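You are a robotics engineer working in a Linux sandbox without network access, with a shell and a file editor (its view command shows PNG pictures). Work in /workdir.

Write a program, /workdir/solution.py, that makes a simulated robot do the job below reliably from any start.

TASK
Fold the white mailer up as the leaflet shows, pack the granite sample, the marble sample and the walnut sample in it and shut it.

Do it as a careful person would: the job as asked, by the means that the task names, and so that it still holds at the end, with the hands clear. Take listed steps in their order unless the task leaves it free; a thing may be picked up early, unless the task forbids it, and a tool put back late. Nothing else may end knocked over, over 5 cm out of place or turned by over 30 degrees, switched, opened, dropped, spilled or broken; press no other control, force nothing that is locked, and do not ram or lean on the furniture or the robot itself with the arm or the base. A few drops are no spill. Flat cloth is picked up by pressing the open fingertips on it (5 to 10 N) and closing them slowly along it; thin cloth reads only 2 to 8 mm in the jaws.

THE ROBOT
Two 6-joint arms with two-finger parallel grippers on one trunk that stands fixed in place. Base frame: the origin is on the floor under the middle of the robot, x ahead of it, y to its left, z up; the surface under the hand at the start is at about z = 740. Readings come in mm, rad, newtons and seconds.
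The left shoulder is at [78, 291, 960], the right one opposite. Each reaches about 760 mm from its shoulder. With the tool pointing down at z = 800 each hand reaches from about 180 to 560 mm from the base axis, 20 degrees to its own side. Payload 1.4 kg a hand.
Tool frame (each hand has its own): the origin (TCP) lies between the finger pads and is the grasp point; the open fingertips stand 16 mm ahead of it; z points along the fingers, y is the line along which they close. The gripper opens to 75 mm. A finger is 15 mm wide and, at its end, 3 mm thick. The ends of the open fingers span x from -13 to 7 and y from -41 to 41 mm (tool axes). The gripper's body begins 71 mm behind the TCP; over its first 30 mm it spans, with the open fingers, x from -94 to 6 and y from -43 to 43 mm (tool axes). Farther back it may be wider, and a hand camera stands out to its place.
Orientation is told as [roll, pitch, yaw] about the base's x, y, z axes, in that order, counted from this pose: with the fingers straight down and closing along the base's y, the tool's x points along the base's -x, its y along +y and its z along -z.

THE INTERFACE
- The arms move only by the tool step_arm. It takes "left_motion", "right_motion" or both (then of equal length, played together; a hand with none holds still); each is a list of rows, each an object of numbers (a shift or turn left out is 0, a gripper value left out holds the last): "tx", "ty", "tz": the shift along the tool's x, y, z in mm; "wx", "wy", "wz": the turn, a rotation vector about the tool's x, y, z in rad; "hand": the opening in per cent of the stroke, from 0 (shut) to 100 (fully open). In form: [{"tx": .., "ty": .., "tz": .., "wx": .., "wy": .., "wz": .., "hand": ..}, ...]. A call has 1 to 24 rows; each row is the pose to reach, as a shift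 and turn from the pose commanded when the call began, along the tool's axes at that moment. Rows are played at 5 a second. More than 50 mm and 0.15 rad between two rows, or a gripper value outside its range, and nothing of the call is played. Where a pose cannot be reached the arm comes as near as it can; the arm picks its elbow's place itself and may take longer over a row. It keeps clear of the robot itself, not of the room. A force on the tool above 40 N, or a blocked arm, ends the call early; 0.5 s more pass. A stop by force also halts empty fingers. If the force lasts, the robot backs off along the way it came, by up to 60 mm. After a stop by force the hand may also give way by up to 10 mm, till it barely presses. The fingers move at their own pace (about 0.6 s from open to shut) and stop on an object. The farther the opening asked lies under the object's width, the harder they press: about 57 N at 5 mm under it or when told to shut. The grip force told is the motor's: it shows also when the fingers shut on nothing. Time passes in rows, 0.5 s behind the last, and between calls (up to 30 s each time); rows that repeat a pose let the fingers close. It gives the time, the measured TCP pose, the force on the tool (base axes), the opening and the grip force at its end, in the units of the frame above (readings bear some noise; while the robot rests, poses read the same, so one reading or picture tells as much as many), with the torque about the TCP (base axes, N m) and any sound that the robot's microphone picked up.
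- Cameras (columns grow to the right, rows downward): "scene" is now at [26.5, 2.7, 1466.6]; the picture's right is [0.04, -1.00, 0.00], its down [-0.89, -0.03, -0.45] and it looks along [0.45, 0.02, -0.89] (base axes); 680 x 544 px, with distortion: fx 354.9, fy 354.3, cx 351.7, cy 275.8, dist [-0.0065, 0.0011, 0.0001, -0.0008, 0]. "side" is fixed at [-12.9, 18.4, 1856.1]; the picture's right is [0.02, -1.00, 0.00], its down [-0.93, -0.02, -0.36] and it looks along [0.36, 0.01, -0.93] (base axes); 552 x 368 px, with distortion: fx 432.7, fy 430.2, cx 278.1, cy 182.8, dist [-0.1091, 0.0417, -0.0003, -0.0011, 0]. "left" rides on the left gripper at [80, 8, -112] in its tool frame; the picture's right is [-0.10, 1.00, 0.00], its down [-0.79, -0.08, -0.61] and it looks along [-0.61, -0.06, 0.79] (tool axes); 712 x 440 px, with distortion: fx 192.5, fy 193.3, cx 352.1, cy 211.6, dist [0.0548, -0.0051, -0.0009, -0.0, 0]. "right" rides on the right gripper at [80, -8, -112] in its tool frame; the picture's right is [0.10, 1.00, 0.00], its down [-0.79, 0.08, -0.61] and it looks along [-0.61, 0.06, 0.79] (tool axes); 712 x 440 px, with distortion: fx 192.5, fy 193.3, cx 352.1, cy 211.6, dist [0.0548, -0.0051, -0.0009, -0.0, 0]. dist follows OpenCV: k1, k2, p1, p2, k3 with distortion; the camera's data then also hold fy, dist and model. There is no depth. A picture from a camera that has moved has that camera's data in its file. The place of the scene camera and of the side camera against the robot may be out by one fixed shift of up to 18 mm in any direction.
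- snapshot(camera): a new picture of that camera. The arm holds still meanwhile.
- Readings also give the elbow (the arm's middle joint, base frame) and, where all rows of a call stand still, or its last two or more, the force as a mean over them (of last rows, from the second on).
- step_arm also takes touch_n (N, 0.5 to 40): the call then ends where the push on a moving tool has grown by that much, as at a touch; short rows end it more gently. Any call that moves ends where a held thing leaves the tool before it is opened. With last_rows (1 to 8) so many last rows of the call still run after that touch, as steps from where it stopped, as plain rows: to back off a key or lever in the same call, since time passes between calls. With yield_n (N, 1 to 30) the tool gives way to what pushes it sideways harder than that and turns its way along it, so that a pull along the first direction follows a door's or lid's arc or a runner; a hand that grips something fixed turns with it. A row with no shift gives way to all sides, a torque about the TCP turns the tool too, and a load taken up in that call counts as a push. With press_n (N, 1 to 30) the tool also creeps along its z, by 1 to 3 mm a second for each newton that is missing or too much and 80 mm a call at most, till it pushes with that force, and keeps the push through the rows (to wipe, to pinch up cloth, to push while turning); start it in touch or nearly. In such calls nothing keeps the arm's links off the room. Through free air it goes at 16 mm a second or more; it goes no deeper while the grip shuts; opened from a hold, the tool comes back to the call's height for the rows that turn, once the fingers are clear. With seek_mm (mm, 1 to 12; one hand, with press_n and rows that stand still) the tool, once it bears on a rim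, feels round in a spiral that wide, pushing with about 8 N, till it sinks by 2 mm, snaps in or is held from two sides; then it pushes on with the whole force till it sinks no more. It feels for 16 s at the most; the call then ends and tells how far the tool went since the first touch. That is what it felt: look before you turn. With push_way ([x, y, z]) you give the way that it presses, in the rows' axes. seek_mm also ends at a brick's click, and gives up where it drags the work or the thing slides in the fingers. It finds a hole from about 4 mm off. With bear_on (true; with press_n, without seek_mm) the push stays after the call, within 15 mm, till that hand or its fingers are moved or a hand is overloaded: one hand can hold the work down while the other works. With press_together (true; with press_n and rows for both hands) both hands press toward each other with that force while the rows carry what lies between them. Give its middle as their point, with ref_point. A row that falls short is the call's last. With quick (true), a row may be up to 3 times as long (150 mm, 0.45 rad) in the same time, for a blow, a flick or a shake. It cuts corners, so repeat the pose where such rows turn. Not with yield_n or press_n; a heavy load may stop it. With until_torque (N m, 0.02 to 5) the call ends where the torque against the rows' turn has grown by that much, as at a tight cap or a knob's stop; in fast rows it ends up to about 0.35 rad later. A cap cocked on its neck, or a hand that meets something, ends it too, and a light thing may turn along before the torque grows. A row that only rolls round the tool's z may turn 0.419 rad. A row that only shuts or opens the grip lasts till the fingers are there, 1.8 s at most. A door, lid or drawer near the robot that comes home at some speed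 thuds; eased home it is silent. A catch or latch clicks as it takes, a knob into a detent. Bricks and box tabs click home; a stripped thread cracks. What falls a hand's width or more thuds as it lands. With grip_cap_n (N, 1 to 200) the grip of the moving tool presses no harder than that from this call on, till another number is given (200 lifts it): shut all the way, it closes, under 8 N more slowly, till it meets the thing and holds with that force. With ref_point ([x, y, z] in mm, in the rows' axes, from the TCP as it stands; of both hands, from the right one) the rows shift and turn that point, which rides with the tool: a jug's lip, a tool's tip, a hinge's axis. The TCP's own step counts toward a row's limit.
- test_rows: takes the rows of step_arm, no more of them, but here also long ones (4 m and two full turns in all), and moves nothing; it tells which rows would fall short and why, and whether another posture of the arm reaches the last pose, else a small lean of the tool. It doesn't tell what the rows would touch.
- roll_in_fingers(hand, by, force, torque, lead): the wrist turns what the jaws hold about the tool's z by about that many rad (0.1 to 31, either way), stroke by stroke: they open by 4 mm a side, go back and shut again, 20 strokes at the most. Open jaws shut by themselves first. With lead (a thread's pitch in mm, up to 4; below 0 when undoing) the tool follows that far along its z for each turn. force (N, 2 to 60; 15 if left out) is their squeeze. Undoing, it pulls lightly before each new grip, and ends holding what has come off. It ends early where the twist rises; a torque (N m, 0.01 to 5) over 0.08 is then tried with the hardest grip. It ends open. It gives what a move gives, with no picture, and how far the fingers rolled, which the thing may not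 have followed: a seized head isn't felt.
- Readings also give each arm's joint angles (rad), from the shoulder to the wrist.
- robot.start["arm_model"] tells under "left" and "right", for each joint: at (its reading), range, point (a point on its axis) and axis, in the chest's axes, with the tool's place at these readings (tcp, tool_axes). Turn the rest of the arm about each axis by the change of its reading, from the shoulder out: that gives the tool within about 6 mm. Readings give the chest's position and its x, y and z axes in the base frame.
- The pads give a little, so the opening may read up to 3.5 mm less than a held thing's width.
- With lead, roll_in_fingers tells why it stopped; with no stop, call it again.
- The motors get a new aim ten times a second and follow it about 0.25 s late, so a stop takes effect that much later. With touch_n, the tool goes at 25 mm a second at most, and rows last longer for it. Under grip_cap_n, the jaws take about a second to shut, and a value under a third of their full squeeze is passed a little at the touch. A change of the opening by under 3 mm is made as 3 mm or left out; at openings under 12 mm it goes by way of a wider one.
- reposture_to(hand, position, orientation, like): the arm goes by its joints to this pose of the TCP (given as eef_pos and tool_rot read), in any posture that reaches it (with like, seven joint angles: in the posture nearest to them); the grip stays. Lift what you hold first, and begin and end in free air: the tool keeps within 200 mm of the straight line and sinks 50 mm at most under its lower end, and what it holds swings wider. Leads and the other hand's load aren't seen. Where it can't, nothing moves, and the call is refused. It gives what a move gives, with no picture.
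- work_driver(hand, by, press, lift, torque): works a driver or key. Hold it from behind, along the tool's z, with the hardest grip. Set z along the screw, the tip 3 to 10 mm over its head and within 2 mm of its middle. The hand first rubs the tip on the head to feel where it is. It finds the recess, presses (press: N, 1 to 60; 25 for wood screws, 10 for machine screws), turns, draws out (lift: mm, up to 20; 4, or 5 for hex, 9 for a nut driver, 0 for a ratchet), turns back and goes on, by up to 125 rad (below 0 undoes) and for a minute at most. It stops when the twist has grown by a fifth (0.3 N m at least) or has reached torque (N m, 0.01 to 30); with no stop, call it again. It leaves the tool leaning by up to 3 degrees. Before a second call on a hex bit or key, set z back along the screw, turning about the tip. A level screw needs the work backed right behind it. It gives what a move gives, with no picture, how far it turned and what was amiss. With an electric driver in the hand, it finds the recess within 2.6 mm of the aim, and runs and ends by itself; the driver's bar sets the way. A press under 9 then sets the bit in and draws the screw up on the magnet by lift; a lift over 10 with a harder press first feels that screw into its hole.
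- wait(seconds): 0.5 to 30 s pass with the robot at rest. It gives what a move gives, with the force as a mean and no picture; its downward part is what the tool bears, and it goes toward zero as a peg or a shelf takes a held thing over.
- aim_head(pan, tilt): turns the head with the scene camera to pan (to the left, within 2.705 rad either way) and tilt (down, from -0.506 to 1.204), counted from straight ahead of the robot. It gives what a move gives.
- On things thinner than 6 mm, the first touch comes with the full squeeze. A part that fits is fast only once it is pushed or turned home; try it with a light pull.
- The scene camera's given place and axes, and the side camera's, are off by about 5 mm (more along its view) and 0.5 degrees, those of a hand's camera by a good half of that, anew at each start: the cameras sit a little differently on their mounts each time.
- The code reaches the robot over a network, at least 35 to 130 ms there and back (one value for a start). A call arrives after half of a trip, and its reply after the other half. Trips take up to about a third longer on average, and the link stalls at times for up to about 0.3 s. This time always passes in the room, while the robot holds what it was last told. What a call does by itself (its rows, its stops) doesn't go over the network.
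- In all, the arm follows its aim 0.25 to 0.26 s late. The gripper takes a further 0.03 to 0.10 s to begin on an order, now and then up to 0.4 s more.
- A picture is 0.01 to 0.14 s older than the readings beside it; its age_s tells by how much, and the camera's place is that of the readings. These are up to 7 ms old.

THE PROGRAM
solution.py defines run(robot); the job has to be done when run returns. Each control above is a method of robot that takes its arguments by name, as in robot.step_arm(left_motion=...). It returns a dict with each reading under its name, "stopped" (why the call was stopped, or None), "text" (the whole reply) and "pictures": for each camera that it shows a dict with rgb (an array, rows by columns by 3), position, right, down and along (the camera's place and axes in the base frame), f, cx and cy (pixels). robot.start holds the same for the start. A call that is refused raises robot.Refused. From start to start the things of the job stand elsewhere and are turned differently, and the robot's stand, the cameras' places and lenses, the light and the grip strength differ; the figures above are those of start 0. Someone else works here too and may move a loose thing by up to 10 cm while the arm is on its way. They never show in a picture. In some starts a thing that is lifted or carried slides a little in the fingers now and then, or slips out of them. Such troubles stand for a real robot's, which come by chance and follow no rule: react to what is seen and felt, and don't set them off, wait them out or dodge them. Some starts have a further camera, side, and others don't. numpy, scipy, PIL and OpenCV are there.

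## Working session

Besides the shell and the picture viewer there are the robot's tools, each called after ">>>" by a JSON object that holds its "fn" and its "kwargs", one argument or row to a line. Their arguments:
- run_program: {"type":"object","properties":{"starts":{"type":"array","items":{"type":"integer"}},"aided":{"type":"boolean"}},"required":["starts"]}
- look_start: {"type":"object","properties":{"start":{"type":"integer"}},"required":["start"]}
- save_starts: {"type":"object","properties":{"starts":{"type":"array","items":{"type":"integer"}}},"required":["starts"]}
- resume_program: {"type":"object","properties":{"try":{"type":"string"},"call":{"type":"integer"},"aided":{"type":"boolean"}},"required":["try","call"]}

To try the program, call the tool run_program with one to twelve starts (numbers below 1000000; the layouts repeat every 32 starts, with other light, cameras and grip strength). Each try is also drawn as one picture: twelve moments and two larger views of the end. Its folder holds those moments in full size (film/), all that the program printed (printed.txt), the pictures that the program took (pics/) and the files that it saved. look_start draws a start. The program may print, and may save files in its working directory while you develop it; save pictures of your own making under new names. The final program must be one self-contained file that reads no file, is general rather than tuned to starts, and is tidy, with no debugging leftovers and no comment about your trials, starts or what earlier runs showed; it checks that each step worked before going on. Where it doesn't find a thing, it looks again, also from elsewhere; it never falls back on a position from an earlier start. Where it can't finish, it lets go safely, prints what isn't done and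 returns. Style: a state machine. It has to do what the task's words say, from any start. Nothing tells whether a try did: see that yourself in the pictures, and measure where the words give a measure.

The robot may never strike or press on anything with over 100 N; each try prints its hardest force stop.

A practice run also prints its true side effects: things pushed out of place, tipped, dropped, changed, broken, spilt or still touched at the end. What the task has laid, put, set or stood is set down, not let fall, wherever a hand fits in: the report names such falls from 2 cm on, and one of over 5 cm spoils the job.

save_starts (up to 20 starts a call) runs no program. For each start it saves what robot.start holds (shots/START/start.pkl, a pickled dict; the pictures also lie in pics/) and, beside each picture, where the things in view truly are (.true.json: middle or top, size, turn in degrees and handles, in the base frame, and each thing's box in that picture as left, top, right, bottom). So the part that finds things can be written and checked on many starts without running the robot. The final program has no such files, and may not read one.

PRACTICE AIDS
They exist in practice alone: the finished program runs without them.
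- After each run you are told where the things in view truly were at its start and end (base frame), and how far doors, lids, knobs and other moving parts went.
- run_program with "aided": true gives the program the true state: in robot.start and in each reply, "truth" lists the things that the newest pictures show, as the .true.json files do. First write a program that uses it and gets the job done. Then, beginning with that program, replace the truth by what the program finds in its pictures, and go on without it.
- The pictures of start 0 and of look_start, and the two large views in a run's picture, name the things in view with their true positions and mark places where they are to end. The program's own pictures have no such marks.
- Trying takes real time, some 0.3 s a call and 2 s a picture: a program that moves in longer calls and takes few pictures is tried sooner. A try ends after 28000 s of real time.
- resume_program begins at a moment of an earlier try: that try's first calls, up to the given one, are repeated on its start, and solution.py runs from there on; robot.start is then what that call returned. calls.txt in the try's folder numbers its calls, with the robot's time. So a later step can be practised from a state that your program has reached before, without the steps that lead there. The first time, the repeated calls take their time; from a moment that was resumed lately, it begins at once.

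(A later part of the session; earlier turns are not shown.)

```bash
cd /workdir/dev; cat lib/a_kin.py lib/b_rig.py lib/c_box.py
```

```text
import math
import re
from collections import namedtuple

import cv2
import numpy as np
from scipy.ndimage import map_coordinates
from scipy.spatial.transform import Rotation

# ---------------------------------------------------------------- geometry

TABLE = 740.0
EX, EY, EZ = np.eye(3)
DOWN = np.diag([-1.0, 1.0, -1.0])


def vec(*values):
    return np.array(values, float)


def unit(v):
    return v / (np.linalg.norm(v) + 1e-12)


def cross(a, b):
    return np.array([a[1] * b[2] - a[2] * b[1], a[2] * b[0] - a[0] * b[2], a[0] * b[1] - a[1] * b[0]])


def rot(v):
    """Rotation matrix of a rotation vector."""
    return cv2.Rodrigues(np.asarray(v, float))[0]


def rotvec(R):
    return Rotation.from_matrix(R).as_rotvec()


def turn(axis, degrees):
    return rot(axis * math.radians(degrees))


def wrap(degrees):
    return (degrees + 180.0) % 360.0 - 180.0


def sind(degrees):
    return math.sin(math.radians(degrees))


def cosd(degrees):
    return math.cos(math.radians(degrees))


def tool_axes(pointing, camera):
    """Axes of a tool whose fingers point one way and whose camera side faces, as near as it can, another."""
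    z = unit(vec(*pointing))
    x = unit(vec(*camera) - (vec(*camera) @ z) * z)
    return np.array([x, cross(z, x), z]).T


# A fingertip pose, with the opening (mm) and the force (N) that the fingertips are to exert there.
Step = namedtuple("Step", "p R grip push", defaults=(0.0, np.zeros(3)))


def blend(a, b, t):
    """The step a fraction t of the way from step a to step b."""
    return Step(a.p + (b.p - a.p) * t, a.R @ rot(rotvec(a.R.T @ b.R) * t), a.grip + (b.grip - a.grip) * t,
                a.push + (b.push - a.push) * t)


# ---------------------------------------------------------------- arms

JOINT_LOW = vec(-2.583, -1.536, 0.035, -1.536, 0.035, -2.059)
JOINT_HIGH = vec(3.019, 2.059, 3.054, 1.536, 3.107, 2.059)
JOINT_ZERO = vec(0, 0, math.pi / 2, 0, math.pi / 2, 0)
JOINT_POINTS = vec([60, 300, 919], [80, 300, 960], [80, 300, 1224], [325, 300, 1284], [399, 300, 1284],
                   [399, 300, 1284])
LINK_MASSES = vec(0.1, 1.47, 0.98, 0.47, 0.4, 0.75)
STIFFNESS = vec(240, 330, 220, 15, 13.5, 10)
TIP = vec(0.0, 0.0, 16.0)

# Spread of the calibration terms: joint offsets, sag, play, base shift and tilt, camera mount.
ARM_SPREAD = np.concatenate([[0.015, 0.02, 0.025, 0.04, 0.03, 0.05], [1e-6, 0.001, 0.001, 0.008, 0.008, 0.01],
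                             [1e-6, 0.002, 0.002, 0.003, 0.002, 0.002], [10, 10, 5], [0.008] * 3,
                             [3, 3, 3], [0.006] * 3])


def forward(side, q):
    """TCP place and axes, and the joints' points and axes, at joint angles q."""
    axes = vec([0, 0, -side], [0, 1, 0], [0, 1, 0], [0, 1, 0], [0, 0, side], [-side, 0, 0])
    R, t, points, turned = np.eye(3), np.zeros(3), [], []
    for axis, point, angle in zip(axes, JOINT_POINTS * [1, side, 1], q - JOINT_ZERO):
        points.append(R @ point + t)
        turned.append(R @ axis)
        step = rot(axis * angle)
        t = R @ (point - step @ point) + t
        R = R @ step
    tool = R @ vec([0, 0, 1], [0, 1, 0], [-1, 0, 0])
    return R @ vec(565.3, 300 * side, 1240) + t, tool, np.array(points), np.array(turned)


def inverse(side, p, R):
    """Joint angles that put the TCP at p with axes R, or None."""
    wrist = p - 166.3 * R[:, 2] - 44 * R[:, 0] - vec(60, 300 * side, 960)
    swing = math.atan2(wrist[1], wrist[0])
    out = vec(math.cos(swing), math.sin(swing), 0)
    normal = vec(-out[1], out[0], 0)
    lean = float(np.clip(R[:, 2] @ normal, -1, 1))
    link = unit(R[:, 2] - lean * normal)
    wrist = wrist - 74 * link
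    r, h = wrist @ out - 20, wrist[2]
    upper, lower, crank = 264.0, math.hypot(245, 60), math.atan2(60, 245)
    cosine = (r * r + h * h - upper ** 2 - lower ** 2) / (2 * upper * lower)
    if abs(cosine) > 1:
        return None
    bend = math.acos(cosine)
    rise = math.atan2(h, r) + math.atan2(lower * math.sin(bend), upper + lower * cosine)
    pitch = (rise - bend - crank - math.atan2(link[2], link @ out) + math.pi) % (2 * math.pi) - math.pi
    x0 = cross(normal, link)
    roll = math.atan2(R[:, 0] @ cross(R[:, 2], x0), R[:, 0] @ x0)
    return vec(-side * swing, math.pi / 2 - rise, bend + crank, pitch, math.pi / 2 + side * math.asin(lean),
               -side * roll)


def joint_room(q):
    """How far (rad) the nearest joint is from its limit."""
    return -1.0 if q is None else float(min((q - JOINT_LOW).min(), (JOINT_HIGH - q).min()))


def gravity_torques(side, q):
    p, R, points, axes = forward(side, q)
    centres = np.array([points[0], (points[1] + points[2]) / 2, (points[2] + points[3]) / 2,
                        (points[3] + points[4]) / 2, points[4] + 20 * R[:, 2], p + R @ vec(-35, 0, -90)])
    mass = np.cumsum(LINK_MASSES[::-1])[::-1]
    lever = np.cumsum((centres * LINK_MASSES[:, None])[::-1], 0)[::-1] - points * mass[:, None]
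    return 9.81e-3 * (lever[:, 0] * axes[:, 1] - lever[:, 1] * axes[:, 0])


class Arm:
    """One arm: its calibration, its commanded pose and its last readings. Poses are those of the fingertips."""

    def __init__(self, name):
        self.name = name
        self.side = 1 if name == "left" else -1
        self.base = vec(60, 300 * self.side, TABLE)
        self.terms = np.zeros(len(ARM_SPREAD))
        self.trim = np.zeros(3)
        self.command = self.read = self.joints = self.force = self.gap = self.aim = None

    def take(self, reply):
        angles = Rotation.from_euler("xyz", reply[self.name + "_tool_rot"])
        self.read = vec(*reply[self.name + "_eef_pos"]), angles.as_matrix() @ DOWN
        self.joints = np.delete(vec(*reply[self.name + "_joint angles"]), 2)
        self.force = vec(*reply[self.name + "_contact_force"])
        self.gap = reply[self.name + "_finger_gap"]

    def true_tcp(self, q, terms=None):
        c = self.terms if terms is None else terms
        torque = gravity_torques(self.side, q)
        p, R, points, _ = forward(self.side, q + c[:6] + c[6:12] * torque + c[12:18] * np.tanh(torque / 0.05))
        tilt = rot(c[21:24])
        return points[0] + tilt @ (p - points[0]) + c[18:21], tilt @ R

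    def pose(self):
        """Where the fingertips truly are."""
        p, R = self.true_tcp(self.joints)
        p = p + self.read[0] - forward(self.side, self.joints)[0]
        return Step(p + R @ TIP, R, self.gap)

    def solve(self, step):
        """The joint angles to command for a step, or None."""
        goal = step.p - step.R @ TIP
        p, R = goal, step.R
        q = inverse(self.side, p, R)
        for _ in range(2):
            if q is None:
                return None
            at, turned = self.true_tcp(q)
            p, R = p + goal - at, step.R @ turned.T @ R
            q = inverse(self.side, p, R)
        if q is not None and step.push.any():
            _, _, points, axes = forward(self.side, q)
            q = q + np.cross(axes, step.p - points) @ step.push / 1000 / STIFFNESS
        return q

    def reaches(self, step, margin=0.06):
        q = self.solve(step)
        return joint_room(q) > margin and q[2] > 0.55

    def leaned(self, step):
        """The step, with the fingers leaning outward as far as the reach calls for."""
        axis = cross(unit((step.p - self.base) * [1, 1, 0]), EZ)
        for degrees in range(0, 46, 3):
            tried = step._replace(R=turn(axis, degrees) @ step.R)
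            if self.reaches(tried):
                return tried
        return step

    def resync(self):
        grip = self.gap if self.aim is None else self.aim.grip
        self.command, self.aim, self.trim = self.read, self.pose()._replace(grip=grip), np.zeros(3)


# ---------------------------------------------------------------- motion

class Trouble(Exception):
    """A step of the job did not work."""


class Rig:
    """Both arms, moved through true fingertip poses."""

    def __init__(self, robot):
        self.robot = robot
        self.carrying = False
        self.left, self.right = self.arms = Arm("left"), Arm("right")
        self.take(robot.start)
        for arm in self.arms:
            arm.resync()

    def take(self, reply):
        self.reply = reply
        for arm in self.arms:
            arm.take(reply)

    def other(self, arm):
        return self.left if arm is self.right else self.right

    def move(self, *jobs, speed=25.0, **options):
        """Moves arms along straight lines through their steps, at so many mm a row. False if it was stopped."""
        plans = []
        for arm, way in jobs:
            at, steps = arm.aim, []
            for step in way if isinstance(way, list) else [way]:
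                count = max(np.linalg.norm(step.p - at.p) / speed, np.linalg.norm(rotvec(at.R.T @ step.R)) / 0.11,
                            np.linalg.norm(step.push - at.push) / 5, 1)
                count = math.ceil(count - 1e-6)
                steps += [blend(at, step, i / count) for i in range(1, count + 1)]
                at = step
            plans.append((arm, [(step, arm.solve(step._replace(p=step.p + arm.trim))) for step in steps]))
        return self.play(plans, options)

    def swing(self, *jobs):
        """Moves arms by their joints through free air, each through its steps."""
        plans = []
        for arm, way in jobs:
            arm.trim = np.zeros(3)
            at, rows = inverse(arm.side, *arm.command), []
            at = arm.joints if at is None else at
            for step in way if isinstance(way, list) else [way]:
                q = arm.solve(step)
                if q is None:
                    raise Trouble(f"the {arm.name} hand can't reach {step.p.round()}")
                count = math.ceil(max(np.abs(q - at)[:3].sum() / 0.1, np.abs(q - at).sum() / 0.2, 1))
                rows += [(step, at + (q - at) * i / count) for i in range(1, count + 1)]
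                at = q
            plans.append((arm, rows))
        return self.play(plans, {})

    def play(self, plans, options):
        """Plays rows of (step, joint angles). A call that ends because card slid off the fingers is taken up again."""
        plans = [(arm, self.spaced(arm, rows)) for arm, rows in plans]
        length = max(len(rows) for _, rows in plans)
        plans = [(arm, rows + rows[-1:] * (length - len(rows))) for arm, rows in plans]
        for first in range(0, length, 24):
            motion = {}
            for arm, rows in plans:
                p0, R0 = arm.command
                motion[arm.name + "_motion"] = [
                    dict(zip(("tx", "ty", "tz", "wx", "wy", "wz", "hand"),
                             map(float, (*R0.T @ (p - p0), *rotvec(R0.T @ R), np.clip(step.grip / 0.75, 0, 100)))))
                    for step, p, R in rows[first:first + 24]]
            self.take(self.robot.step_arm(**motion, **options))
            halted = self.reply["stopped"] or "short" in self.reply["text"]
            for arm, rows in plans:
                step, p, R = rows[first:first + 24][-1]
                arm.aim, arm.command = step, (p, R)
                if halted:
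                    arm.resync()
            lost = re.search(r"row (\d+).*held thing left", self.reply["text"])
            if lost and not self.carrying:
                done = min(first + int(lost[1]), length - 1)
                return self.play([(arm, [(step, inverse(arm.side, p, R)) for step, p, R in rows[done:]])
                                  for arm, rows in plans], options)
            if halted:
                return False
        return True

    @staticmethod
    def spaced(arm, rows):
        """TCP poses for the rows' joint angles, with more rows put in where one would be too long."""
        out, at = [], Step(*arm.command)
        for step, q in rows:
            if joint_room(q) < 0.004:
                raise Trouble(f"the {arm.name} hand can't reach {step.p.round()}")
            to = Step(*forward(arm.side, q)[:2])
            count = math.ceil(max(np.linalg.norm(to.p - at.p) / 45, np.linalg.norm(rotvec(at.R.T @ to.R)) / 0.14, 0.5))
            out += [(step, *blend(at, to, i / count)[:2]) for i in range(1, count + 1)]
            at = to
        return out

    def settle(self, *arms, tolerance=0.8):
        """Takes out what the soft joints leave of the way, in free air."""
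        for _ in range(3):
            errors = [(arm, arm.aim.p - arm.pose().p) for arm in arms]
            errors = [(arm, error) for arm, error in errors if np.linalg.norm(error) > tolerance]
            if not errors:
                return
            for arm, error in errors:
                arm.trim = np.clip(arm.trim + 0.9 * error, -8, 8)
            self.move(*[(arm, arm.aim) for arm, _ in errors])

    def wait(self, seconds):
        self.take(self.robot.wait(seconds=seconds))


# ---------------------------------------------------------------- the mailer

# The mailer's own axes: X along the front wall to the right, Y toward the lid, Z up; the origin is under the floor's
# middle. A panel is (parent, a point of its crease, the way it extends from there, its outline), all of the flat blank.
def mirrored(points, sx=-1, sy=1):
    return [(x * sx, y * sy) for x, y in points]


def both_halves(half):
    return half + mirrored(half)[::-1]


EAR = [(105, 63.5), (108, 63.5), (160, 65), (163.7, 69), (163.7, 106.8), (138.7, 120.6), (105, 123)]
WING = [(97, 127.4), (100.1, 127.6), (114.5, 132.2), (129.2, 144.4), (142, 161.3), (152, 178.4), (152.1, 219.1),
        (97, 238.4)]
PANELS = {
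    "floor": (None, (0, 0), (0, 1), both_halves([(108.3, -61.5), (108.3, 61.5)])),
    "front": ("floor", (0, -61.5), (0, -1), both_halves([(105, -61.5), (105, -124.7), (10, -124.8), (7, -118), (2, -115)])),
    "back": ("floor", (0, 61.5), (0, 1), both_halves([(105, 61.5), (105, 124.5)])),
    "lid": ("back", (0, 124.5), (0, 1), both_halves([(98.5, 124.5), (98.5, 244.3)])),
    "tuck": ("lid", (0, 244.3), (0, 1), both_halves([(93, 244.3), (93, 284.8), (86.7, 295.7), (75.5, 301.9)])),
}
for sx, end in ((-1, "left "), (1, "right ")):
    PANELS.update({
        end + "front ear": ("front", (105 * sx, 0), (sx, 0), mirrored(EAR, sx, -1)),
        end + "back ear": ("back", (105 * sx, 0), (sx, 0), mirrored(EAR, sx)),
        end + "wing": ("lid", (97 * sx, 0), (sx, 0), mirrored(WING, sx)),
        end + "outer": ("floor", (108.3 * sx, 0), (sx, 0),
                        mirrored([(108.3, -62), (171.3, -63), (171.3, 63), (108.3, 62)], sx)),
        end + "top": (end + "outer", (171.3 * sx, 0), (sx, 0),
                      mirrored([(171.3, -61), (178, -59.1), (178, 59.1), (171.3, 61)], sx)),
        end + "inner": (end + "top", (178 * sx, 0), (sx, 0),
                        mirrored([(178, -59.1), (241.3, -56), (241.3, 56), (178, 59.1)], sx)),
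    })


class Mailer:
    """Where the mailer lies and how far each crease is folded (degrees)."""

    def __init__(self, x, y, yaw, folds=()):
        self.origin, self.yaw, self.axes = vec(x, y, TABLE), yaw, turn(EZ, yaw)
        self.folds = {name: 0.0 for name in PANELS} | dict(folds)

    def at(self, X, Y, Z):
        return self.origin + self.axes @ vec(X, Y, Z)

    def local(self, p):
        return (p - self.origin) @ self.axes

    def placing(self, name, folds=None):
        """Rotation and shift that take a panel's points from the flat blank to the mailer as it is folded."""
        parent, crease, way, _ = PANELS[name]
        if parent is None:
            return np.eye(3), np.zeros(3)
        R, t = self.placing(parent, folds)
        angle = (folds or {}).get(name, self.folds[name])
        fold, pivot = turn(vec(way[1], -way[0], 0), angle), vec(*crease, 1.5)
        return R @ fold, R @ (pivot - fold @ pivot) + t

    def points(self, name, flat, folds=None):
        """Base-frame places of points (X, Y, Z of the flat blank) on a panel."""
        R, t = self.placing(name, folds)
        return (np.asarray(flat, float) @ R.T + t) @ self.axes.T + self.origin


class Hand:
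    """An arm's steps in the mailer's axes, with X counted toward the arm's own side."""

    def __init__(self, arm, mailer):
        self.arm, self.mailer, self.end = arm, mailer, arm.name + " "
        self.axes = mailer.axes * [-arm.side, 1, 1]

    def __call__(self, place, pointing, camera, grip=0.0, push=(0, 0, 0)):
        R = tool_axes(self.axes @ pointing, self.axes @ camera)
        return self.arm.leaned(Step(self.mailer.origin + self.axes @ place, R, grip, self.axes @ push))

    def local(self, p):
        return (p - self.mailer.origin) @ self.axes
```

```bash
cd /workdir/dev; cat lib/x_dev.py g0.py g1.py g2.py g3.py f9.py; cat mk.sh
```

```text
import pickle, time
np.set_printoptions(precision=1,suppress=True,linewidth=170)
NAMES={'front wall':'front','back wall':'back','lid':'lid','tuck flap':'tuck'}
for e in('left ','right '): NAMES.update({e+'front ear':e+'front ear',e+'back ear':e+'back ear',e+'outer wall':e+'outer',e+'wall top':e+'top',e+'inner wall':e+'inner',e+'lid wing':e+'wing'})
def short(n): return ''.join(w[0] for w in n.split()) if ' ' in n else n
def say(*a):
    if not OFF: print(*a)
OFF=False
class Dev(Rig):
    def __init__(s,robot):
        s.log=[]; s.n=0; s.folds={}; s.off=getattr(robot,'offline',None) is True; super().__init__(robot); globals()['OFF']=s.off
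    def take(s,r):
        super().take(r)
        if r is not s.robot.start:
            s.n+=1
            extra=[l for l in r['text'].split('\n') if l.strip() and (':' not in l or not l.startswith(('left_','right_','left joints','right joints','clock','chest','head','stops so')))]
            if extra: print('   [%d]'%s.n,str(extra)[:230])
    def snap(s,cam,label=''):
        r=s.robot.snapshot(camera=cam); s.n+=1; c=dict(r['pictures'][cam]); d=dict(c); d['png']=cv2.imencode('.png',d.pop('rgb')[:,:,::-1])[1]
        s.truth=r.get('truth') or []; s.T={t['name'][13:]:t for t in s.truth if t['name'].startswith('white mailer')}
        s.seen={NAMES[k]:t['now'] for k,t in s.T.items() if k in NAMES}; s.folds.update(s.seen)
        s.log.append(dict(cam=cam,pic=d,n=s.n,label=label,truth=s.truth,folds=dict(s.folds),read={k:v for k,v in s.reply.items() if k not in('pictures','truth')},terms={a.name:a.terms for a in s.arms},command={a.name:a.command for a in s.arms}))
        return c
    def save(s):
        if not s.off: pickle.dump(s.log,open('log.pkl','wb'))
    def expect(s,box,**folds):
        box.folds.update({k.replace('_',' '):v for k,v in folds.items()})
        if s.off: s.robot.box=box
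    def tell(s,label,hand=None,cam='scene',**folds):
        if hand: s.expect(hand.mailer,**folds)
        if s.off: return s.robot.report(label,s.arms)
        s.snap(cam,label); m=s.T.get('',{}); t=f"{hand.local(hand.arm.pose().p)} F{hand.arm.force@hand.axes}" if hand else ''
        print(f'[{s.n}]',label,t,'|',*(m.get('centre') or []),m.get('yaw'),m.get('tilt') or '','|',' '.join(f"{short(k)}={v:.0f}" for k,v in s.seen.items() if abs(v)>1.5))
    def truebox(s,cam='scene'):
        if s.off: return s.robot.box
        s.snap(cam,'box'); T=s.T; m=T['']; yaw=m['yaw']; ref={'front wall':(0,-61.5),'back wall':(0,61.5),'left outer wall':(-108.3,0),'right outer wall':(108.3,0)}
        A=np.array([(0,0)]+[ref[k] for k in ref if k in T]); P=np.array([m['centre'][:2]]+[T[k]['pivot'][:2] for k in ref if k in T])
        if len(A)>3:
            a=A-A.mean(0);b=P-P.mean(0); yaw=yaw+wrap(math.degrees(math.atan2((a[:,0]*b[:,1]-a[:,1]*b[:,0]).sum(),(a*b).sum()))-yaw)/2
        o=P.mean(0)-turn(EZ,yaw)[:2,:2]@A.mean(0); print(f'[{s.n}] box',o,round(yaw,1),' '.join(f"{short(k)}={v:.0f}" for k,v in s.folds.items() if abs(v)>1.5))
        return Mailer(*o,yaw,s.folds)
def setup(robot,st=None):
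    rig=Dev(robot)
    if st is None:
        c=[t for t in robot.start['truth'] if t['name']=='white mailer'][0]['centre']
        st=min(CAL,key=lambda k:np.hypot(*(np.array(CAL[k]['o'][:2])-c[:2])))
    for a in rig.arms: a.terms=np.array(CAL[st][a.name]); a.resync()
    return rig
def rest(rig,*arms):
    rig.swing(*[(a,Step(vec(300,300*a.side,900),tool_axes((0,0,-1),(-1,0,0)))) for a in arms or rig.arms])
def drag(rig,box,goal,spots,press=7):
    def step(arm,t,Z,N=0,drive=0):
        m=lambda t:Mailer(*(box.origin+(goal.origin-box.origin)*t)[:2],box.yaw+wrap(goal.yaw-box.yaw)*t).at(*spots[arm],Z)
        return arm.leaned(Step(m(t),tool_axes((0,-.35*arm.side,-1),(-1,.3*arm.side,0)),0,-N*EZ+drive*unit(m(t+.01)-m(t))))
    rig.swing(*[(a,step(a,0,50)) for a in spots]); rig.move(*[(a,step(a,0,8)) for a in spots],speed=15); rig.settle(*spots)
    rig.move(*[(a,[step(a,0,2),step(a,0,2,press)]) for a in spots],speed=4); print('press',[a.force for a in spots])
    n=max(4,int(max(np.linalg.norm(step(a,1,0).p-step(a,0,0).p) for a in spots)/8))
    rig.move(*[(a,[step(a,i/n,2,press,.55*press) for i in range(n+1)]) for a in spots],speed=50); print('lag',[(a.aim.p-a.pose().p,a.force) for a in spots])
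    rig.move(*[(a,[step(a,1,2,press),step(a,1,4),step(a,1,50)]) for a in spots],speed=15)
def pin(rig,H,X,Y,pointing,camera,N=16):
    rig.move((H.arm,H((X,Y,9),pointing,camera)),speed=18); rig.settle(H.arm,tolerance=1.5)
    rig.move((H.arm,[H((X,Y,3),pointing,camera),H((X,Y,2.5),pointing,camera,push=(0,0,-N))]),speed=4); print('pin',H.local(H.arm.pose().p),H.arm.force@H.axes)
def unpin(rig,H,dx=0,dy=0,dz=70):
    a=H.arm.aim._replace(push=np.zeros(3)); rig.move((H.arm,[a,a._replace(p=a.p+6*EZ),a._replace(p=a.p+H.axes@(dx,dy,dz))]),speed=15)
def rest(rig,*arms):
    rig.swing(*[(a,Step(vec(300,300*a.side,900),tool_axes((0,0,-1),(-1,0,0)))) for a in arms or rig.arms])
def pin(rig,H,X,Y,pointing,camera,N=20):
    low=3+max(abs(tool_axes(pointing,camera)[2,0])*6,abs(tool_axes(pointing,camera)[2,1])*2)
    rig.swing((H.arm,H((X,Y,90),pointing,camera)))
    rig.move((H.arm,H((X,Y,low+6),pointing,camera)),speed=18); rig.settle(H.arm,tolerance=1.5)
    rig.move((H.arm,[H((X,Y,low-2),pointing,camera),H((X,Y,low-2),pointing,camera,push=(0,0,-N))]),speed=4); say('pin',H.local(H.arm.pose().p),H.arm.force@H.axes)
def unpin(rig,H,dx=0,dy=0,dz=75):
    a=H.arm.aim._replace(push=np.zeros(3)); rig.move((H.arm,[a,a._replace(p=a.p+8*EZ),a._replace(p=a.p+H.axes@(dx,dy,dz))]),speed=15)

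def brace(rig,W,force):
    H=rig.other(W.arm); return H,H.aim._replace(push=H.aim.push*EZ+W.axes@force)
def swinger(W,hinge,out,P,camera,G=0):
    hinge=vec(*hinge,0); out=vec(*out,0); y=tool_axes(P,camera)[:,1]; off=-y*np.sign(y@out)*G/2
    def S(r,a,z=0,along=0,up=0,side=0):
        d,n=out*cosd(a)+EZ*sind(a),EZ*cosd(a)-out*sind(a)
        return W(hinge+d*r-n*side+z*EZ+off,P,camera,G,n*up-d*along)
    def where():
        p=W.local(W.arm.pose().p)-off-hinge; return vec(math.hypot(p@out,p[2]),math.degrees(math.atan2(p[2],p@out)),p[2])
    return S,where
def engage(rig,W,S,where,r,F,out,low=0):
    A=W.arm
    rig.swing((A,S(r+6,0,60))); rig.move((A,S(r+6,0,8+low)),speed=15); rig.settle(A)
    rig.move((A,[S(r+6,0,low),S(r+6,0,low,0,-7)]),speed=3); z=low if rig.off else where()[2]; s=f'engage z={z:.1f}'
    rig.move((A,[S(r+6,0,z,F/2,-4-F*.6),S(r-4,0,z,F,-4-F*.9)]),brace(rig,W,vec(*out,0)*F*.55),speed=3); s+=f' {where()} F{A.force@W.axes}'
    rig.move((A,[S(r-4,0,z,F,-F*k) for k in(.9,.6,.3,0)]),speed=3); say(s,f' {where()} F{A.force@W.axes}')
    return z
def scoop(rig,W,hinge,out,r,camera,F,T,top,curl=0):
    A=W.arm; S,where=swinger(W,hinge,out,-vec(*out,0)*.19-EZ,camera,28); z=engage(rig,W,S,where,r,F,out)
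    rig.move((A,[S(r-4-curl*(a/top)**2.5,a,z,F,T*min(1,a/18)) for a in np.linspace(0,top,7)]),speed=3); rig.tell(str(where()),W,A.name)
    rig.wait(2.5)
    rig.move((A,[S(r-2,top*.6,0,F*.6,T/2),S(r+3,top*.5),S(r+15,top*.5),S(r+15,top*.5,50)]),brace(rig,W,vec(0,0,0)),speed=10)
def aside(rig,W,Y=-20): rig.swing((W.arm,W((230,Y,130),(-.3,0,-1),(.3,-1,0))))
def front_wall(rig,box):
    W,H=Hand(rig.right,box),Hand(rig.left,box); A=W.arm; t=lambda l,c='scene',**k:rig.tell(l,W,c,**k)
    pin(rig,H,-15,18,(-.6,-.2,-1),(1,0,0),24)
    scoop(rig,W,(32,-61.5),(0,-1),63.2,(1,0,0),13,4,23); t('raised',front=7)
    unpin(rig,H,20,0,75); pin(rig,H,22,12,(-.55,0,-1),(0,-1,0),22)
    S,where=swinger(W,(80,-61.5),(0,-1),(-.3,.25,-1),(1,0,0),28); z=engage(rig,W,S,where,62,7,(0,-1),2)
    rig.move((A,[S(59,a,z,7,5*min(1,a/15)) for a in(0,5,10,15,22,30)]),speed=4)
    rig.move((A,[S(58,45,2,5,5),S(56,60,2,2,4.5),S(53,75,2,0,4,2),S(50,90,2,0,4,2)]),speed=6)
    rig.move((A,[S(50,a,2,0,4,2) for a in(105,120,135,148)]),brace(rig,W,vec(0,-1,0)),speed=6); t('138',front=143); rig.wait(10)
    rig.move((A,[S(50,a,2,0,0,2) for a in(120,100,78)]+[S(70,78),S(100,80)]),speed=12); t('free',front=80)
    aside(rig,W); unpin(rig,H,20,0,90)
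def back_wall(rig,box):
    W,H=Hand(rig.right,box),Hand(rig.left,box); A=W.arm; t=lambda l,c='scene',**k:rig.tell(l,W,c,**k)
    pin(rig,H,45,185,(-.3,.3,-1),(1,-.7,0),20)
    scoop(rig,W,(97,195),(1,0),55,(0,-1,0),8,3,40); t('raised',right_wing=14)
    def spat(X,z,a=0,push=(0,0,0),G=40,p=26):
        Q=turn(EX,a); c=vec(0,61.5,1.5); P=vec(-cosd(p),.05+.25*sind(a),-sind(p)+.1*sind(a)); n=tool_axes(P,Q@-EY)[:,1]; n=n*np.sign(n@Q[:,2])
        return W(Q@(vec(X,198,z)-c)+c+n*G/2,P,Q@-EY,G,Q@push)
    rig.swing((A,spat(175,50))); rig.move((A,spat(163,9)),speed=12); rig.settle(A)
    rig.move((A,[spat(160,3,0,(0,0,-1.5)),spat(140,3,0,(-1,0,-2)),spat(112,4,0,(-4,0,-3)),spat(102,5,0,(-4,0,-3)),spat(104,5,0,(0,0,-2))]),speed=5); t('wedged',right_wing=23)
    unpin(rig,H,0,0,90); pin(rig,H,10,-12,(-.5,.05,-1),(1,0,0),20)
    rig.move((A,[spat(103,4,a,(-.5,0,min(2.8,a/5))) for a in(0,7,15,30)]),speed=6)
    rig.move((A,[spat(103,4,a,(-.5,0,2)) for a in(45,60,75,88)]),speed=9); t('90',back=85,lid=7)
    rig.wait(2); rig.move((A,[spat(103,-3,a) for a in(75,60,48)]+[spat(175,20,48)]),speed=14); t('rest',back=48,lid=1,right_wing=12)
    P,C=(-1,.15,-.62),(0,-1,0)
    def arc(X,r,a,N=2.5,side=3): return W((X,61.5+r*cosd(a)+side*sind(a),1.5+r*sind(a)-side*cosd(a)),P,C,0,(0,-N*sind(a),N*cosd(a)))
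    unpin(rig,H,60,0,90); pin(rig,H,166,-35,(-.7,0,-1),(0,-1,0),24)
    rig.swing((A,arc(190,160,26,0,8))); rig.move((A,arc(80,160,26,0,8)))
    rig.move((A,[arc(80,162,a,1.6*min(1,(a-40)/50),8) for a in(42,60,75,90,105,120)]),speed=10)
    rig.move((A,[arc(80,162,a,1.6,5) for a in(135,150)]),speed=10); t('140',back=143,lid=8); rig.wait(10)
    rig.move((A,[arc(80,162,a,0,8) for a in(130,115,100,85,70)]+[arc(200,150,70,0,8)]),speed=14); t('free',back=80,lid=1)
    aside(rig,W); unpin(rig,H,40,0,100)
def ear(rig,W,which):
    A=W.arm; sy=-1 if which=='front' else 1; name=W.end+which+' ear'; t=lambda l,c='scene',**k:rig.tell(l,W,c,**k)
    def S(e,gap=0,N=0,d=44,r=15,up=0,wall=84):
        u=vec(0,sy*cosd(wall),sind(wall)); n=vec(0,-sy*sind(wall),cosd(wall))
        along,normal=EX*cosd(e)+n*sind(e),n*cosd(e)-EX*sind(e)
        yaw=np.interp(e,[0,60,135],[-15,0,0] if sy<0 else [-5,8,35]); P=vec(-cosd(yaw),sind(yaw),-1.1); C=vec(-sind(yaw),-cosd(yaw),0)
        R=tool_axes(P,C); half=1.5+6*abs(R[:,0]@normal)+2*abs(R[:,1]@normal)
        return W(vec(105,sy*61.5,1.5)+u*r+along*d-normal*(half+gap)+up*EZ,P,C,0,normal*N)
    rig.swing((A,S(0,22,d=85,up=50,wall=78))); rig.move((A,[S(0,20,d=75,wall=78),S(0,14,d=48,wall=78)]),speed=15)
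    rig.move((A,[S(e,0,2.5*min(1,e/20)) for e in(0,15,30,45,60)]),speed=8)
    rig.move((A,[S(e,0,2) for e in(75,90,105,120,132,143)]),speed=8); rig.wait(5)
    rig.move((A,[S(e) for e in(125,105,85)]+[S(70,10),S(70,45,up=40)]),speed=14); t('free',**{name:78})
def ears(rig,box,arm,last=False):
    W,H=Hand(arm,box),Hand(rig.other(arm),box)
    pin(rig,H,15,-8,(-.28,.05,-1),(1,0,0),16)
    ear(rig,W,'front'); ear(rig,W,'back')
    if last: upright(rig,W)
    aside(rig,W); unpin(rig,H,40,0,110); aside(rig,H)
def upright(rig,W):
    A=W.arm; P,C=(-.7,.2,-1),(.3,-1,0); t=lambda l,c='scene',**k:rig.tell(l,W,c,**k)
    rig.swing((A,W((95,-105,100),P,C))); rig.move((A,[W((85,-105,42),P,C),W((85,-64,42),P,C,0,(0,2.5,0))]),speed=10); t('front',front=92)
    rig.move((A,[W((85,-100,42),P,C),W((190,-100,110),P,C)]),speed=15)
    P,C=(-1,.15,-.62),(0,-1,0)
    rig.swing((A,W((220,40,150),P,C))); rig.move((A,[W((200,150,150),P,C),W((80,150,150),P,C)])); rig.move((A,W((80,62,150),P,C)),speed=12); t('back',back=92,front=84)
    rig.move((A,[W((80,120,150),P,C),W((200,120,150),P,C)]),speed=15); t('up',back=84)
def go(rig,*a,**k):
    if not rig.move(*a,**k): rig.tell('STOP'); raise SystemExit
def clamp(rig,H):
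    S=lambda z,G,N=0:H((108,4,z),(0,.55,-1),(0,-1,0),G,(0,0,-N)); A=H.arm
    rig.swing((A,S(100,45))); rig.move((A,S(28,45)),speed=15); rig.settle(A,tolerance=1.5)
    rig.move((A,[S(28,12),S(28,0),S(28,0),S(28,0)]),grip_cap_n=6)
    rig.move((A,[S(20,0,5),S(6,0,10),S(4,0,14)]),speed=3); rig.move((A,[S(4,0,14)]*2),grip_cap_n=20); rig.tell('clamp %.1f'%A.gap,H,A.name,front=91,back=91)
def side(rig,box,arm,first=False):
    W,H=Hand(arm,box),Hand(rig.other(arm),box); A=arm; e=W.end
    def t(l,c=arm.name,o=0,top=0,i=0): rig.tell(l,W,c,**{e+'outer':o,e+'top':top,e+'inner':i})
    pin(rig,H,55,-15,(-.33,.15,-1),(1,0,0),22)
    scoop(rig,W,(108.3,-10),(1,0),133,(0,-1,0),5,1.2,38,15); t('raised',top=18)
    Y=20
    def S(x,z,p,G=0,push=(0,0,0)):
        n=vec(-sind(p),0,cosd(p)); return W(vec(x,Y,z)-n*G/2,(-cosd(p),1.07*sind(p)**2,-sind(p)),(0,-1,0),G,push)
    def arc(a,p=35,G=0,r=108,N=1.5): return S(108.3+r*cosd(a)+2*sind(a),1.5+r*sind(a)-2*cosd(a),p,G,(-N*sind(a),0,N*cosd(a)))
    rig.swing((A,S(265,60,35))); go(rig,(A,[S(255,6,35),S(226,6,35)]),speed=10)
    go(rig,(A,[arc(10),arc(20),arc(35),arc(50,38,20),arc(65,48,50),arc(80,60,75),arc(95,72,75),arc(108,84,75)]),speed=9)
    if first:
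        go(rig,(A,[arc(95,72,75,N=0),arc(80,60,75,N=0),arc(54,48,75,N=0)]),speed=14); unpin(rig,H,0,0,100); clamp(rig,H)
        go(rig,(A,[arc(65,48,75),arc(80,60,75),arc(95,72,75),arc(108,84,75)]),speed=9)
    t('90',o=88,top=35)
    def over(f,p,G,N=3,c=45):
        top=min(f-10,65); x,z=108.3-6.7*sind(top),64.5+6.7*cosd(top)
        return S(x-c*sind(f)+3*cosd(f),z+c*cosd(f)+3*sind(f),p,G,(-N*cosd(f),0,-N*sind(f)))
    go(rig,(A,[over(55,88,75),over(70,90,75),over(85,90,75)]),speed=6)
    go(rig,(A,[over(100,90,75),over(115,90,72,2.5)]),speed=6); t('f115',o=90,top=72,i=43)
    go(rig,(A,[over(125,90,56,2),over(140,90,42,1),over(155,90,31,0)]),speed=5); t('f155',o=90,top=90,i=65)
    C=lambda z,G,N=0:S(105-G/2,z,90,G,(0,0,-N))
    go(rig,(A,[C(22,20),C(20,10),C(20,0),C(20,0)]),speed=5,grip_cap_n=10); t('pinch %.1f'%A.gap,o=90,top=90,i=90)
    for N in(10,20,28):
        rig.move((A,[C(12,0,N)]*2),speed=3); t('press %.1f'%A.gap,o=90,top=90,i=90)
    rig.move((A,[C(13,0),C(13,25),C(13,25)]),grip_cap_n=200); t('open',o=90,top=90,i=90)
    rig.move((A,S(92,110,90,25))); t('free',o=90,top=90,i=90)
def run(robot):
    rig=setup(robot,0)
    try:
        box=rig.truebox(); box.folds.update({n:83 for n in PANELS if 'ear' in n},front=85,back=81,lid=4); box.folds['right wing']=23; side(rig,box,rig.right); rig.truebox()
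    finally: rig.save()
#!/bin/bash
cd /workdir/dev; cat lib/[a-w]_*.py lib/x_dev.py lib/x_cal.py "$@" > ../solution.py; python3 -m py_compile ../solution.py
```

```bash
cd /workdir; cat dev/show.py dev/off.py; ls runs; cat runs/038_start0/printed.txt; ls runs/038_start0 runs/038_start0/pics view
```

```text
import sys,pickle,cv2,numpy as np
# show.py run cam|all [n list] [crop x0,y0,x1,y1] [scale] [cols]
run=sys.argv[1]; log=pickle.load(open(f'/workdir/runs/{run}/log.pkl','rb'))
sel=sys.argv[2].split(','); crop=[int(v) for v in sys.argv[3].split(',')] if len(sys.argv)>3 and sys.argv[3]!='-' else None
sc=float(sys.argv[4]) if len(sys.argv)>4 else 1; cols=int(sys.argv[5]) if len(sys.argv)>5 else 3
ims=[]
for e in log:
    if e['cam'] in sel or str(e['n']) in sel:
        im=cv2.imdecode(e['pic']['png'],1)
        if crop: im=im[crop[1]:crop[3],crop[0]:crop[2]]
        im=cv2.resize(im,None,fx=sc,fy=sc,interpolation=cv2.INTER_CUBIC if sc>1 else cv2.INTER_AREA)
        cv2.putText(im,f"{e['n']} {e['cam']} {e.get('label','')}",(3,14),0,0.5,(0,0,255),1); ims.append(im)
h=max(i.shape[0] for i in ims); w=max(i.shape[1] for i in ims)
ims=[cv2.copyMakeBorder(i,0,h-i.shape[0],0,w-i.shape[1],0) for i in ims]; cols=min(cols,len(ims))
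while len(ims)%cols: ims.append(ims[0]*0)
cv2.imwrite('/workdir/view/a.png',np.vstack([np.hstack(ims[i:i+cols]) for i in range(0,len(ims),cols)]))
# offline kinematic + clearance check of /workdir/solution.py: python3 dev/off.py x y yaw
import sys,pickle
exec(open('/workdir/solution.py').read())
from scipy.spatial import cKDTree
def cloud(g,side):
    P=[];tag=[]
    for s in range(0,72,6):
        xb=np.interp(s,[0,51,71],[-6,-50,-90]); t=np.interp(s,[0,26,71],[2,9,22])
        for x in np.linspace(xb,6,max(2,int((6-xb)/10))):
            for sg in(1,-1): P+= [(x,sg*(g/2+t),-s),(x,sg*g/2,-s)]; tag+=['tip' if s<25 else 'finger']*2
    for s in(87,102,117):
        for x in np.linspace(-94,6,8):
            for y in np.linspace(-43,43,7): P.append((x,y,-s)); tag.append('body')
    for s in range(125,220,15):
        for a in range(0,360,30): r=32 if s<160 else 42; P.append((-44+r*cosd(a),r*sind(a),-s)); tag.append('motor')
    for d in np.array(np.meshgrid(*[[-1,0,1]]*3)).reshape(3,-1).T: P.append(vec(80,8*side,-132)+d*16); tag.append('cam')
    for t in np.linspace(0,1,6): P.append(vec(-10,0,-150)*t+vec(70,8*side,-140)*(1-t)); tag.append('cam')
    return np.array(P),np.array(tag)
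GRID={}
for n,(par,cr,way,poly) in PANELS.items():
    c=np.array(poly,np.float32); lo,hi=c.min(0),c.max(0)
    g=[(x,y,1.5) for x in np.arange(lo[0],hi[0]+1,4) for y in np.arange(lo[1],hi[1]+1,4) if cv2.pointPolygonTest(c,(float(x),float(y)),False)>=0]
    GRID[n]=np.array(g+[(*p,1.5) for p in poly])
class Fake:
    offline=True; Refused=RuntimeError
    def __init__(s,box):
        st=pickle.load(open('/workdir/shots/0/start.pkl','rb')); s.box=box; s.worst={}
        s.pose={n:(vec(*st[n+'_eef_pos']),Rotation.from_euler('xyz',st[n+'_tool_rot']).as_matrix()@DOWN) for n in('left','right')}; s.gap=dict(left=75,right=75)
        s.start=s.reply(); s.rows=0
    def reply(s):
        r=dict(stopped=None,text='',clock=0,truth=[dict(name='white mailer',centre=[340,-38,741])])
        for n,(p,R) in s.pose.items():
            q=inverse(1 if n=='left' else -1,p,R)
            r.update({n+'_eef_pos':list(p),n+'_tool_rot':list(Rotation.from_matrix(R@DOWN.T).as_euler('xyz')),n+'_joint angles':list(np.insert(q,2,0)),n+'_contact_force':[0,0,0],n+'_finger_gap':s.gap[n],n+'_finger_force':0})
        return r
    def note(s,k,v):
        if v<s.worst.get(k,1e9): s.worst[k]=v
    def clouds(s):
        C={}
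        for n,(p,R) in s.pose.items():
            side=1 if n=='left' else -1; q=inverse(side,p,R); pts=forward(side,q)[2]; s.note(n[0]+' joints',joint_room(q)*100)
            a=Arm(n); a.terms=np.array(CAL[0][n]); p,R=a.true_tcp(q)
            P,tag=cloud(s.gap[n],side); P=(P+TIP)@R.T+p; C[n]=P,tag
            s.note(n[0]+' table',P[(tag!='tip')&(tag!='finger'),2].min()-740); s.note(n[0]+' wristx',pts[4][0]-170); s.note(n[0]+' handx',P[P[:,2]<850,0].min()-140 if (P[:,2]<850).any() else 999)
        return C
    def step_arm(s,**k):
        base=dict(s.pose); N=len(k.get('left_motion') or k['right_motion']); s.rows+=N
        for i in range(N):
            for n in s.pose:
                if n+'_motion' in k:
                    r=k[n+'_motion'][i]; p,R=base[n]; s.pose[n]=p+R@[r['tx'],r['ty'],r['tz']],R@rot([r['wx'],r['wy'],r['wz']]); s.gap[n]=r['hand']*.75
            if i%2==0 or i==N-1: C=s.clouds(); s.note('hands',cKDTree(C['left'][0]).query(C['right'][0])[0].min())
        return s.reply()
    def wait(s,seconds): return s.reply()
    def report(s,label,arms=()):
        C=s.clouds()
        for a in arms: P,tag=cloud(a.aim.grip,a.side); C[a.name]=P@a.aim.R.T+a.aim.p,tag
        out=[f'{k}={v:.0f}' for k,v in s.worst.items() if v<(8 if 'joints' in k else 20)]; s.worst={}
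        for pn,g in GRID.items():
            T=cKDTree(s.box.points(pn,g))
            for n,(P,tag) in C.items():
                d=T.query(P)[0]
                for t in('finger','body','motor','cam'):
                    if d[tag==t].min()<(5 if t=='finger' else 9): out.append(f'{n[0]}.{t}~{short(pn)}')
        z=[np.round(s.box.axes.T@a.aim.R[:,2],1).tolist() for a in arms]
        print(label,z,*out)
a=[float(v) for v in sys.argv[1:4]] or [375,0,-90]
f=Fake(Mailer(*a)); run(f); print('rows',f.rows)
003_start0
004_start0
005_start0
005_start12
005_start14
006_start0
007_start0
008_start0
009_start0
010_start0
011_start0
011_start12
011_start14
012_start0
012_start12
013_start0
014_start0
015_start0
016_start0
017_start0
018_start0
019_start0
020_start0
021_start0
022_start0
023_start0
024_start0
025_start0
026_start0
027_start0
028_start0
029_start0
030_start0
031_start0
032_start0
033_start0
034_start0
035_start0
036_start0
037_start0
038_start0
[1] box [376.7   9. ] -87.0 rw=23 rfe=84 lfe=85 rbe=80
pin [ 59.5 -19.5  -0.9] [ 1.  -1.6 26. ]
engage z=-1.3 [136.7  -0.8  -1.9] F[ 7.8  0.8 12.8]  [129.2  -0.3  -0.7] F[ 4.8 -2.9  2.7]
[14] [103.3  41.4  68.3] [172.1  -8.4  70.9] F[ 0.7 -0.2 -1.4] | 377.0 9.0 741.0 -87.0  | lfe=85 front=85 lbe=77 rt=18 rfe=84 rbe=80 back=81 rw=23
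[17] raised [232.3  -9.4  99.5] F[-0.   1.  -2.4] | 377.0 9.0 741.0 -87.0  | lfe=85 front=85 lbe=77 back=81 rt=18 rw=23 lid=4
[21] 90 [110.5  19.9 102.7] F[ 3.4 -4.   1.2] | 377.0 9.0 741.0 -87.0  | ri=8 rt=38 lfe=85 rw=23 front=84 lbe=77 ro=90 rbe=93 rfe=90 back=77
[24] f115 [95.6 21.  53. ] F[-0.8 -0.6  4.6] | 377.0 9.0 741.0 -87.0  | rt=59 ri=55 ro=90 rbe=95 rfe=90 lfe=85 front=84 lbe=77 rw=23 back=78
[26] f155 [94.5 26.5 35.7] F[ 2.2 -2.1  6.7] | 377.0 9.0 741.0 -86.0  | ri=103 ro=90 rt=46 rbe=92 rfe=90 lfe=85 front=84 lbe=77 rw=23 back=79
[28] pinch 24.8 [98.7 28.6 31.2] F[-2.3 -0.8  5.4] | 377.0 9.0 741.0 -86.0  | ri=110 ro=89 rbe=89 rt=47 rfe=89 lfe=85 front=84 lbe=77 rw=23 back=80
[30] press 24.2 [99.7 27.3 19.9] F[ 0.5 -0.7 17.5] | 377.0 9.0 741.0 -86.0  | ri=111 ro=89 rbe=89 rt=51 rfe=90 lfe=85 front=84 lbe=77 back=80 rw=23
[32] press 20.4 [102.7  22.9  15.8] F[-1.6  3.1 19.9] | 377.0 9.0 741.0 -86.0  | ri=111 ro=89 rbe=89 rt=55 rfe=90 lfe=85 front=84 lbe=77 back=81 rw=23
[34] press 16.0 [105.5  19.8  11.6] F[-3.8 14.7 21.3] | 377.0 9.0 741.0 -86.0  | ri=113 ro=90 rbe=90 rt=58 rfe=90 lfe=85 front=84 lbe=77 back=82 rw=23
[36] open [100.8  28.7  21.9] F[-0.9  2.   1.9] | 377.0 9.0 741.0 -86.0  | ro=89 ri=109 rbe=90 rt=56 rfe=90 lfe=85 front=84 lbe=77 back=82 rw=23
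[38] free [104.6  17.9 110.9] F[ 0.2  0.2 -2.6] | 377.0 9.0 741.0 -86.0  | ri=67 lfe=85 rw=23 front=84 lbe=77 rt=32 rbe=80 rfe=84 ro=51 back=81
[39] box [377.2   9. ] -86.1 ri=67 rw=23 rt=32 rfe=84 lfe=85 ro=51 rbe=80 front=84 lbe=77 back=81 lid=4
runs/038_start0:
calls.txt
film
film.png
log.pkl
pics
printed.txt
solution.py

runs/038_start0/pics:
192_scene.json
192_scene.png
193_scene.json
193_scene.png
207_right.json
207_right.png
210_right.json
210_right.png
214_right.json
214_right.png
218_right.json
218_right.png
220_right.json
220_right.png
222_right.json
222_right.png
224_right.json
224_right.png
226_right.json
226_right.png
228_right.json
228_right.png
230_right.json
230_right.png
232_right.json
232_right.png
233_scene.json
233_scene.png

view:
a.png
b.png
m.png
m2.png
```

View /workdir/start0/pics/000_scene.png

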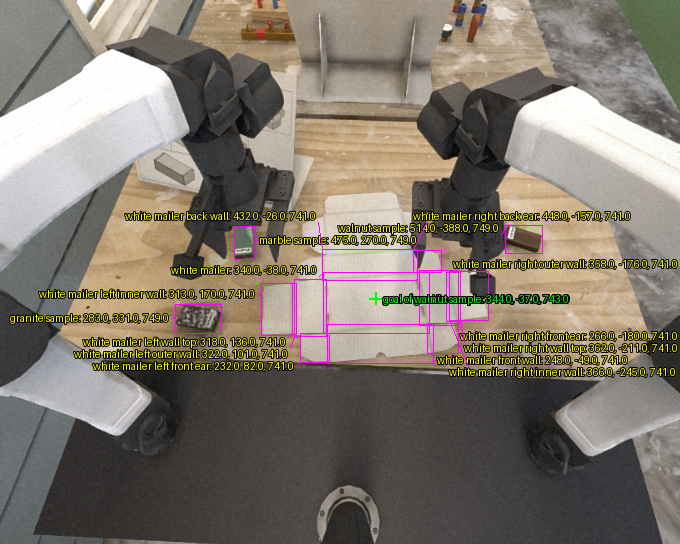

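```bash
cd /workdir; python3 dev/show.py 038_start0 21,24,26,28,32,34 150,60,560,440 1.25 3
```

```text
(no output)
```

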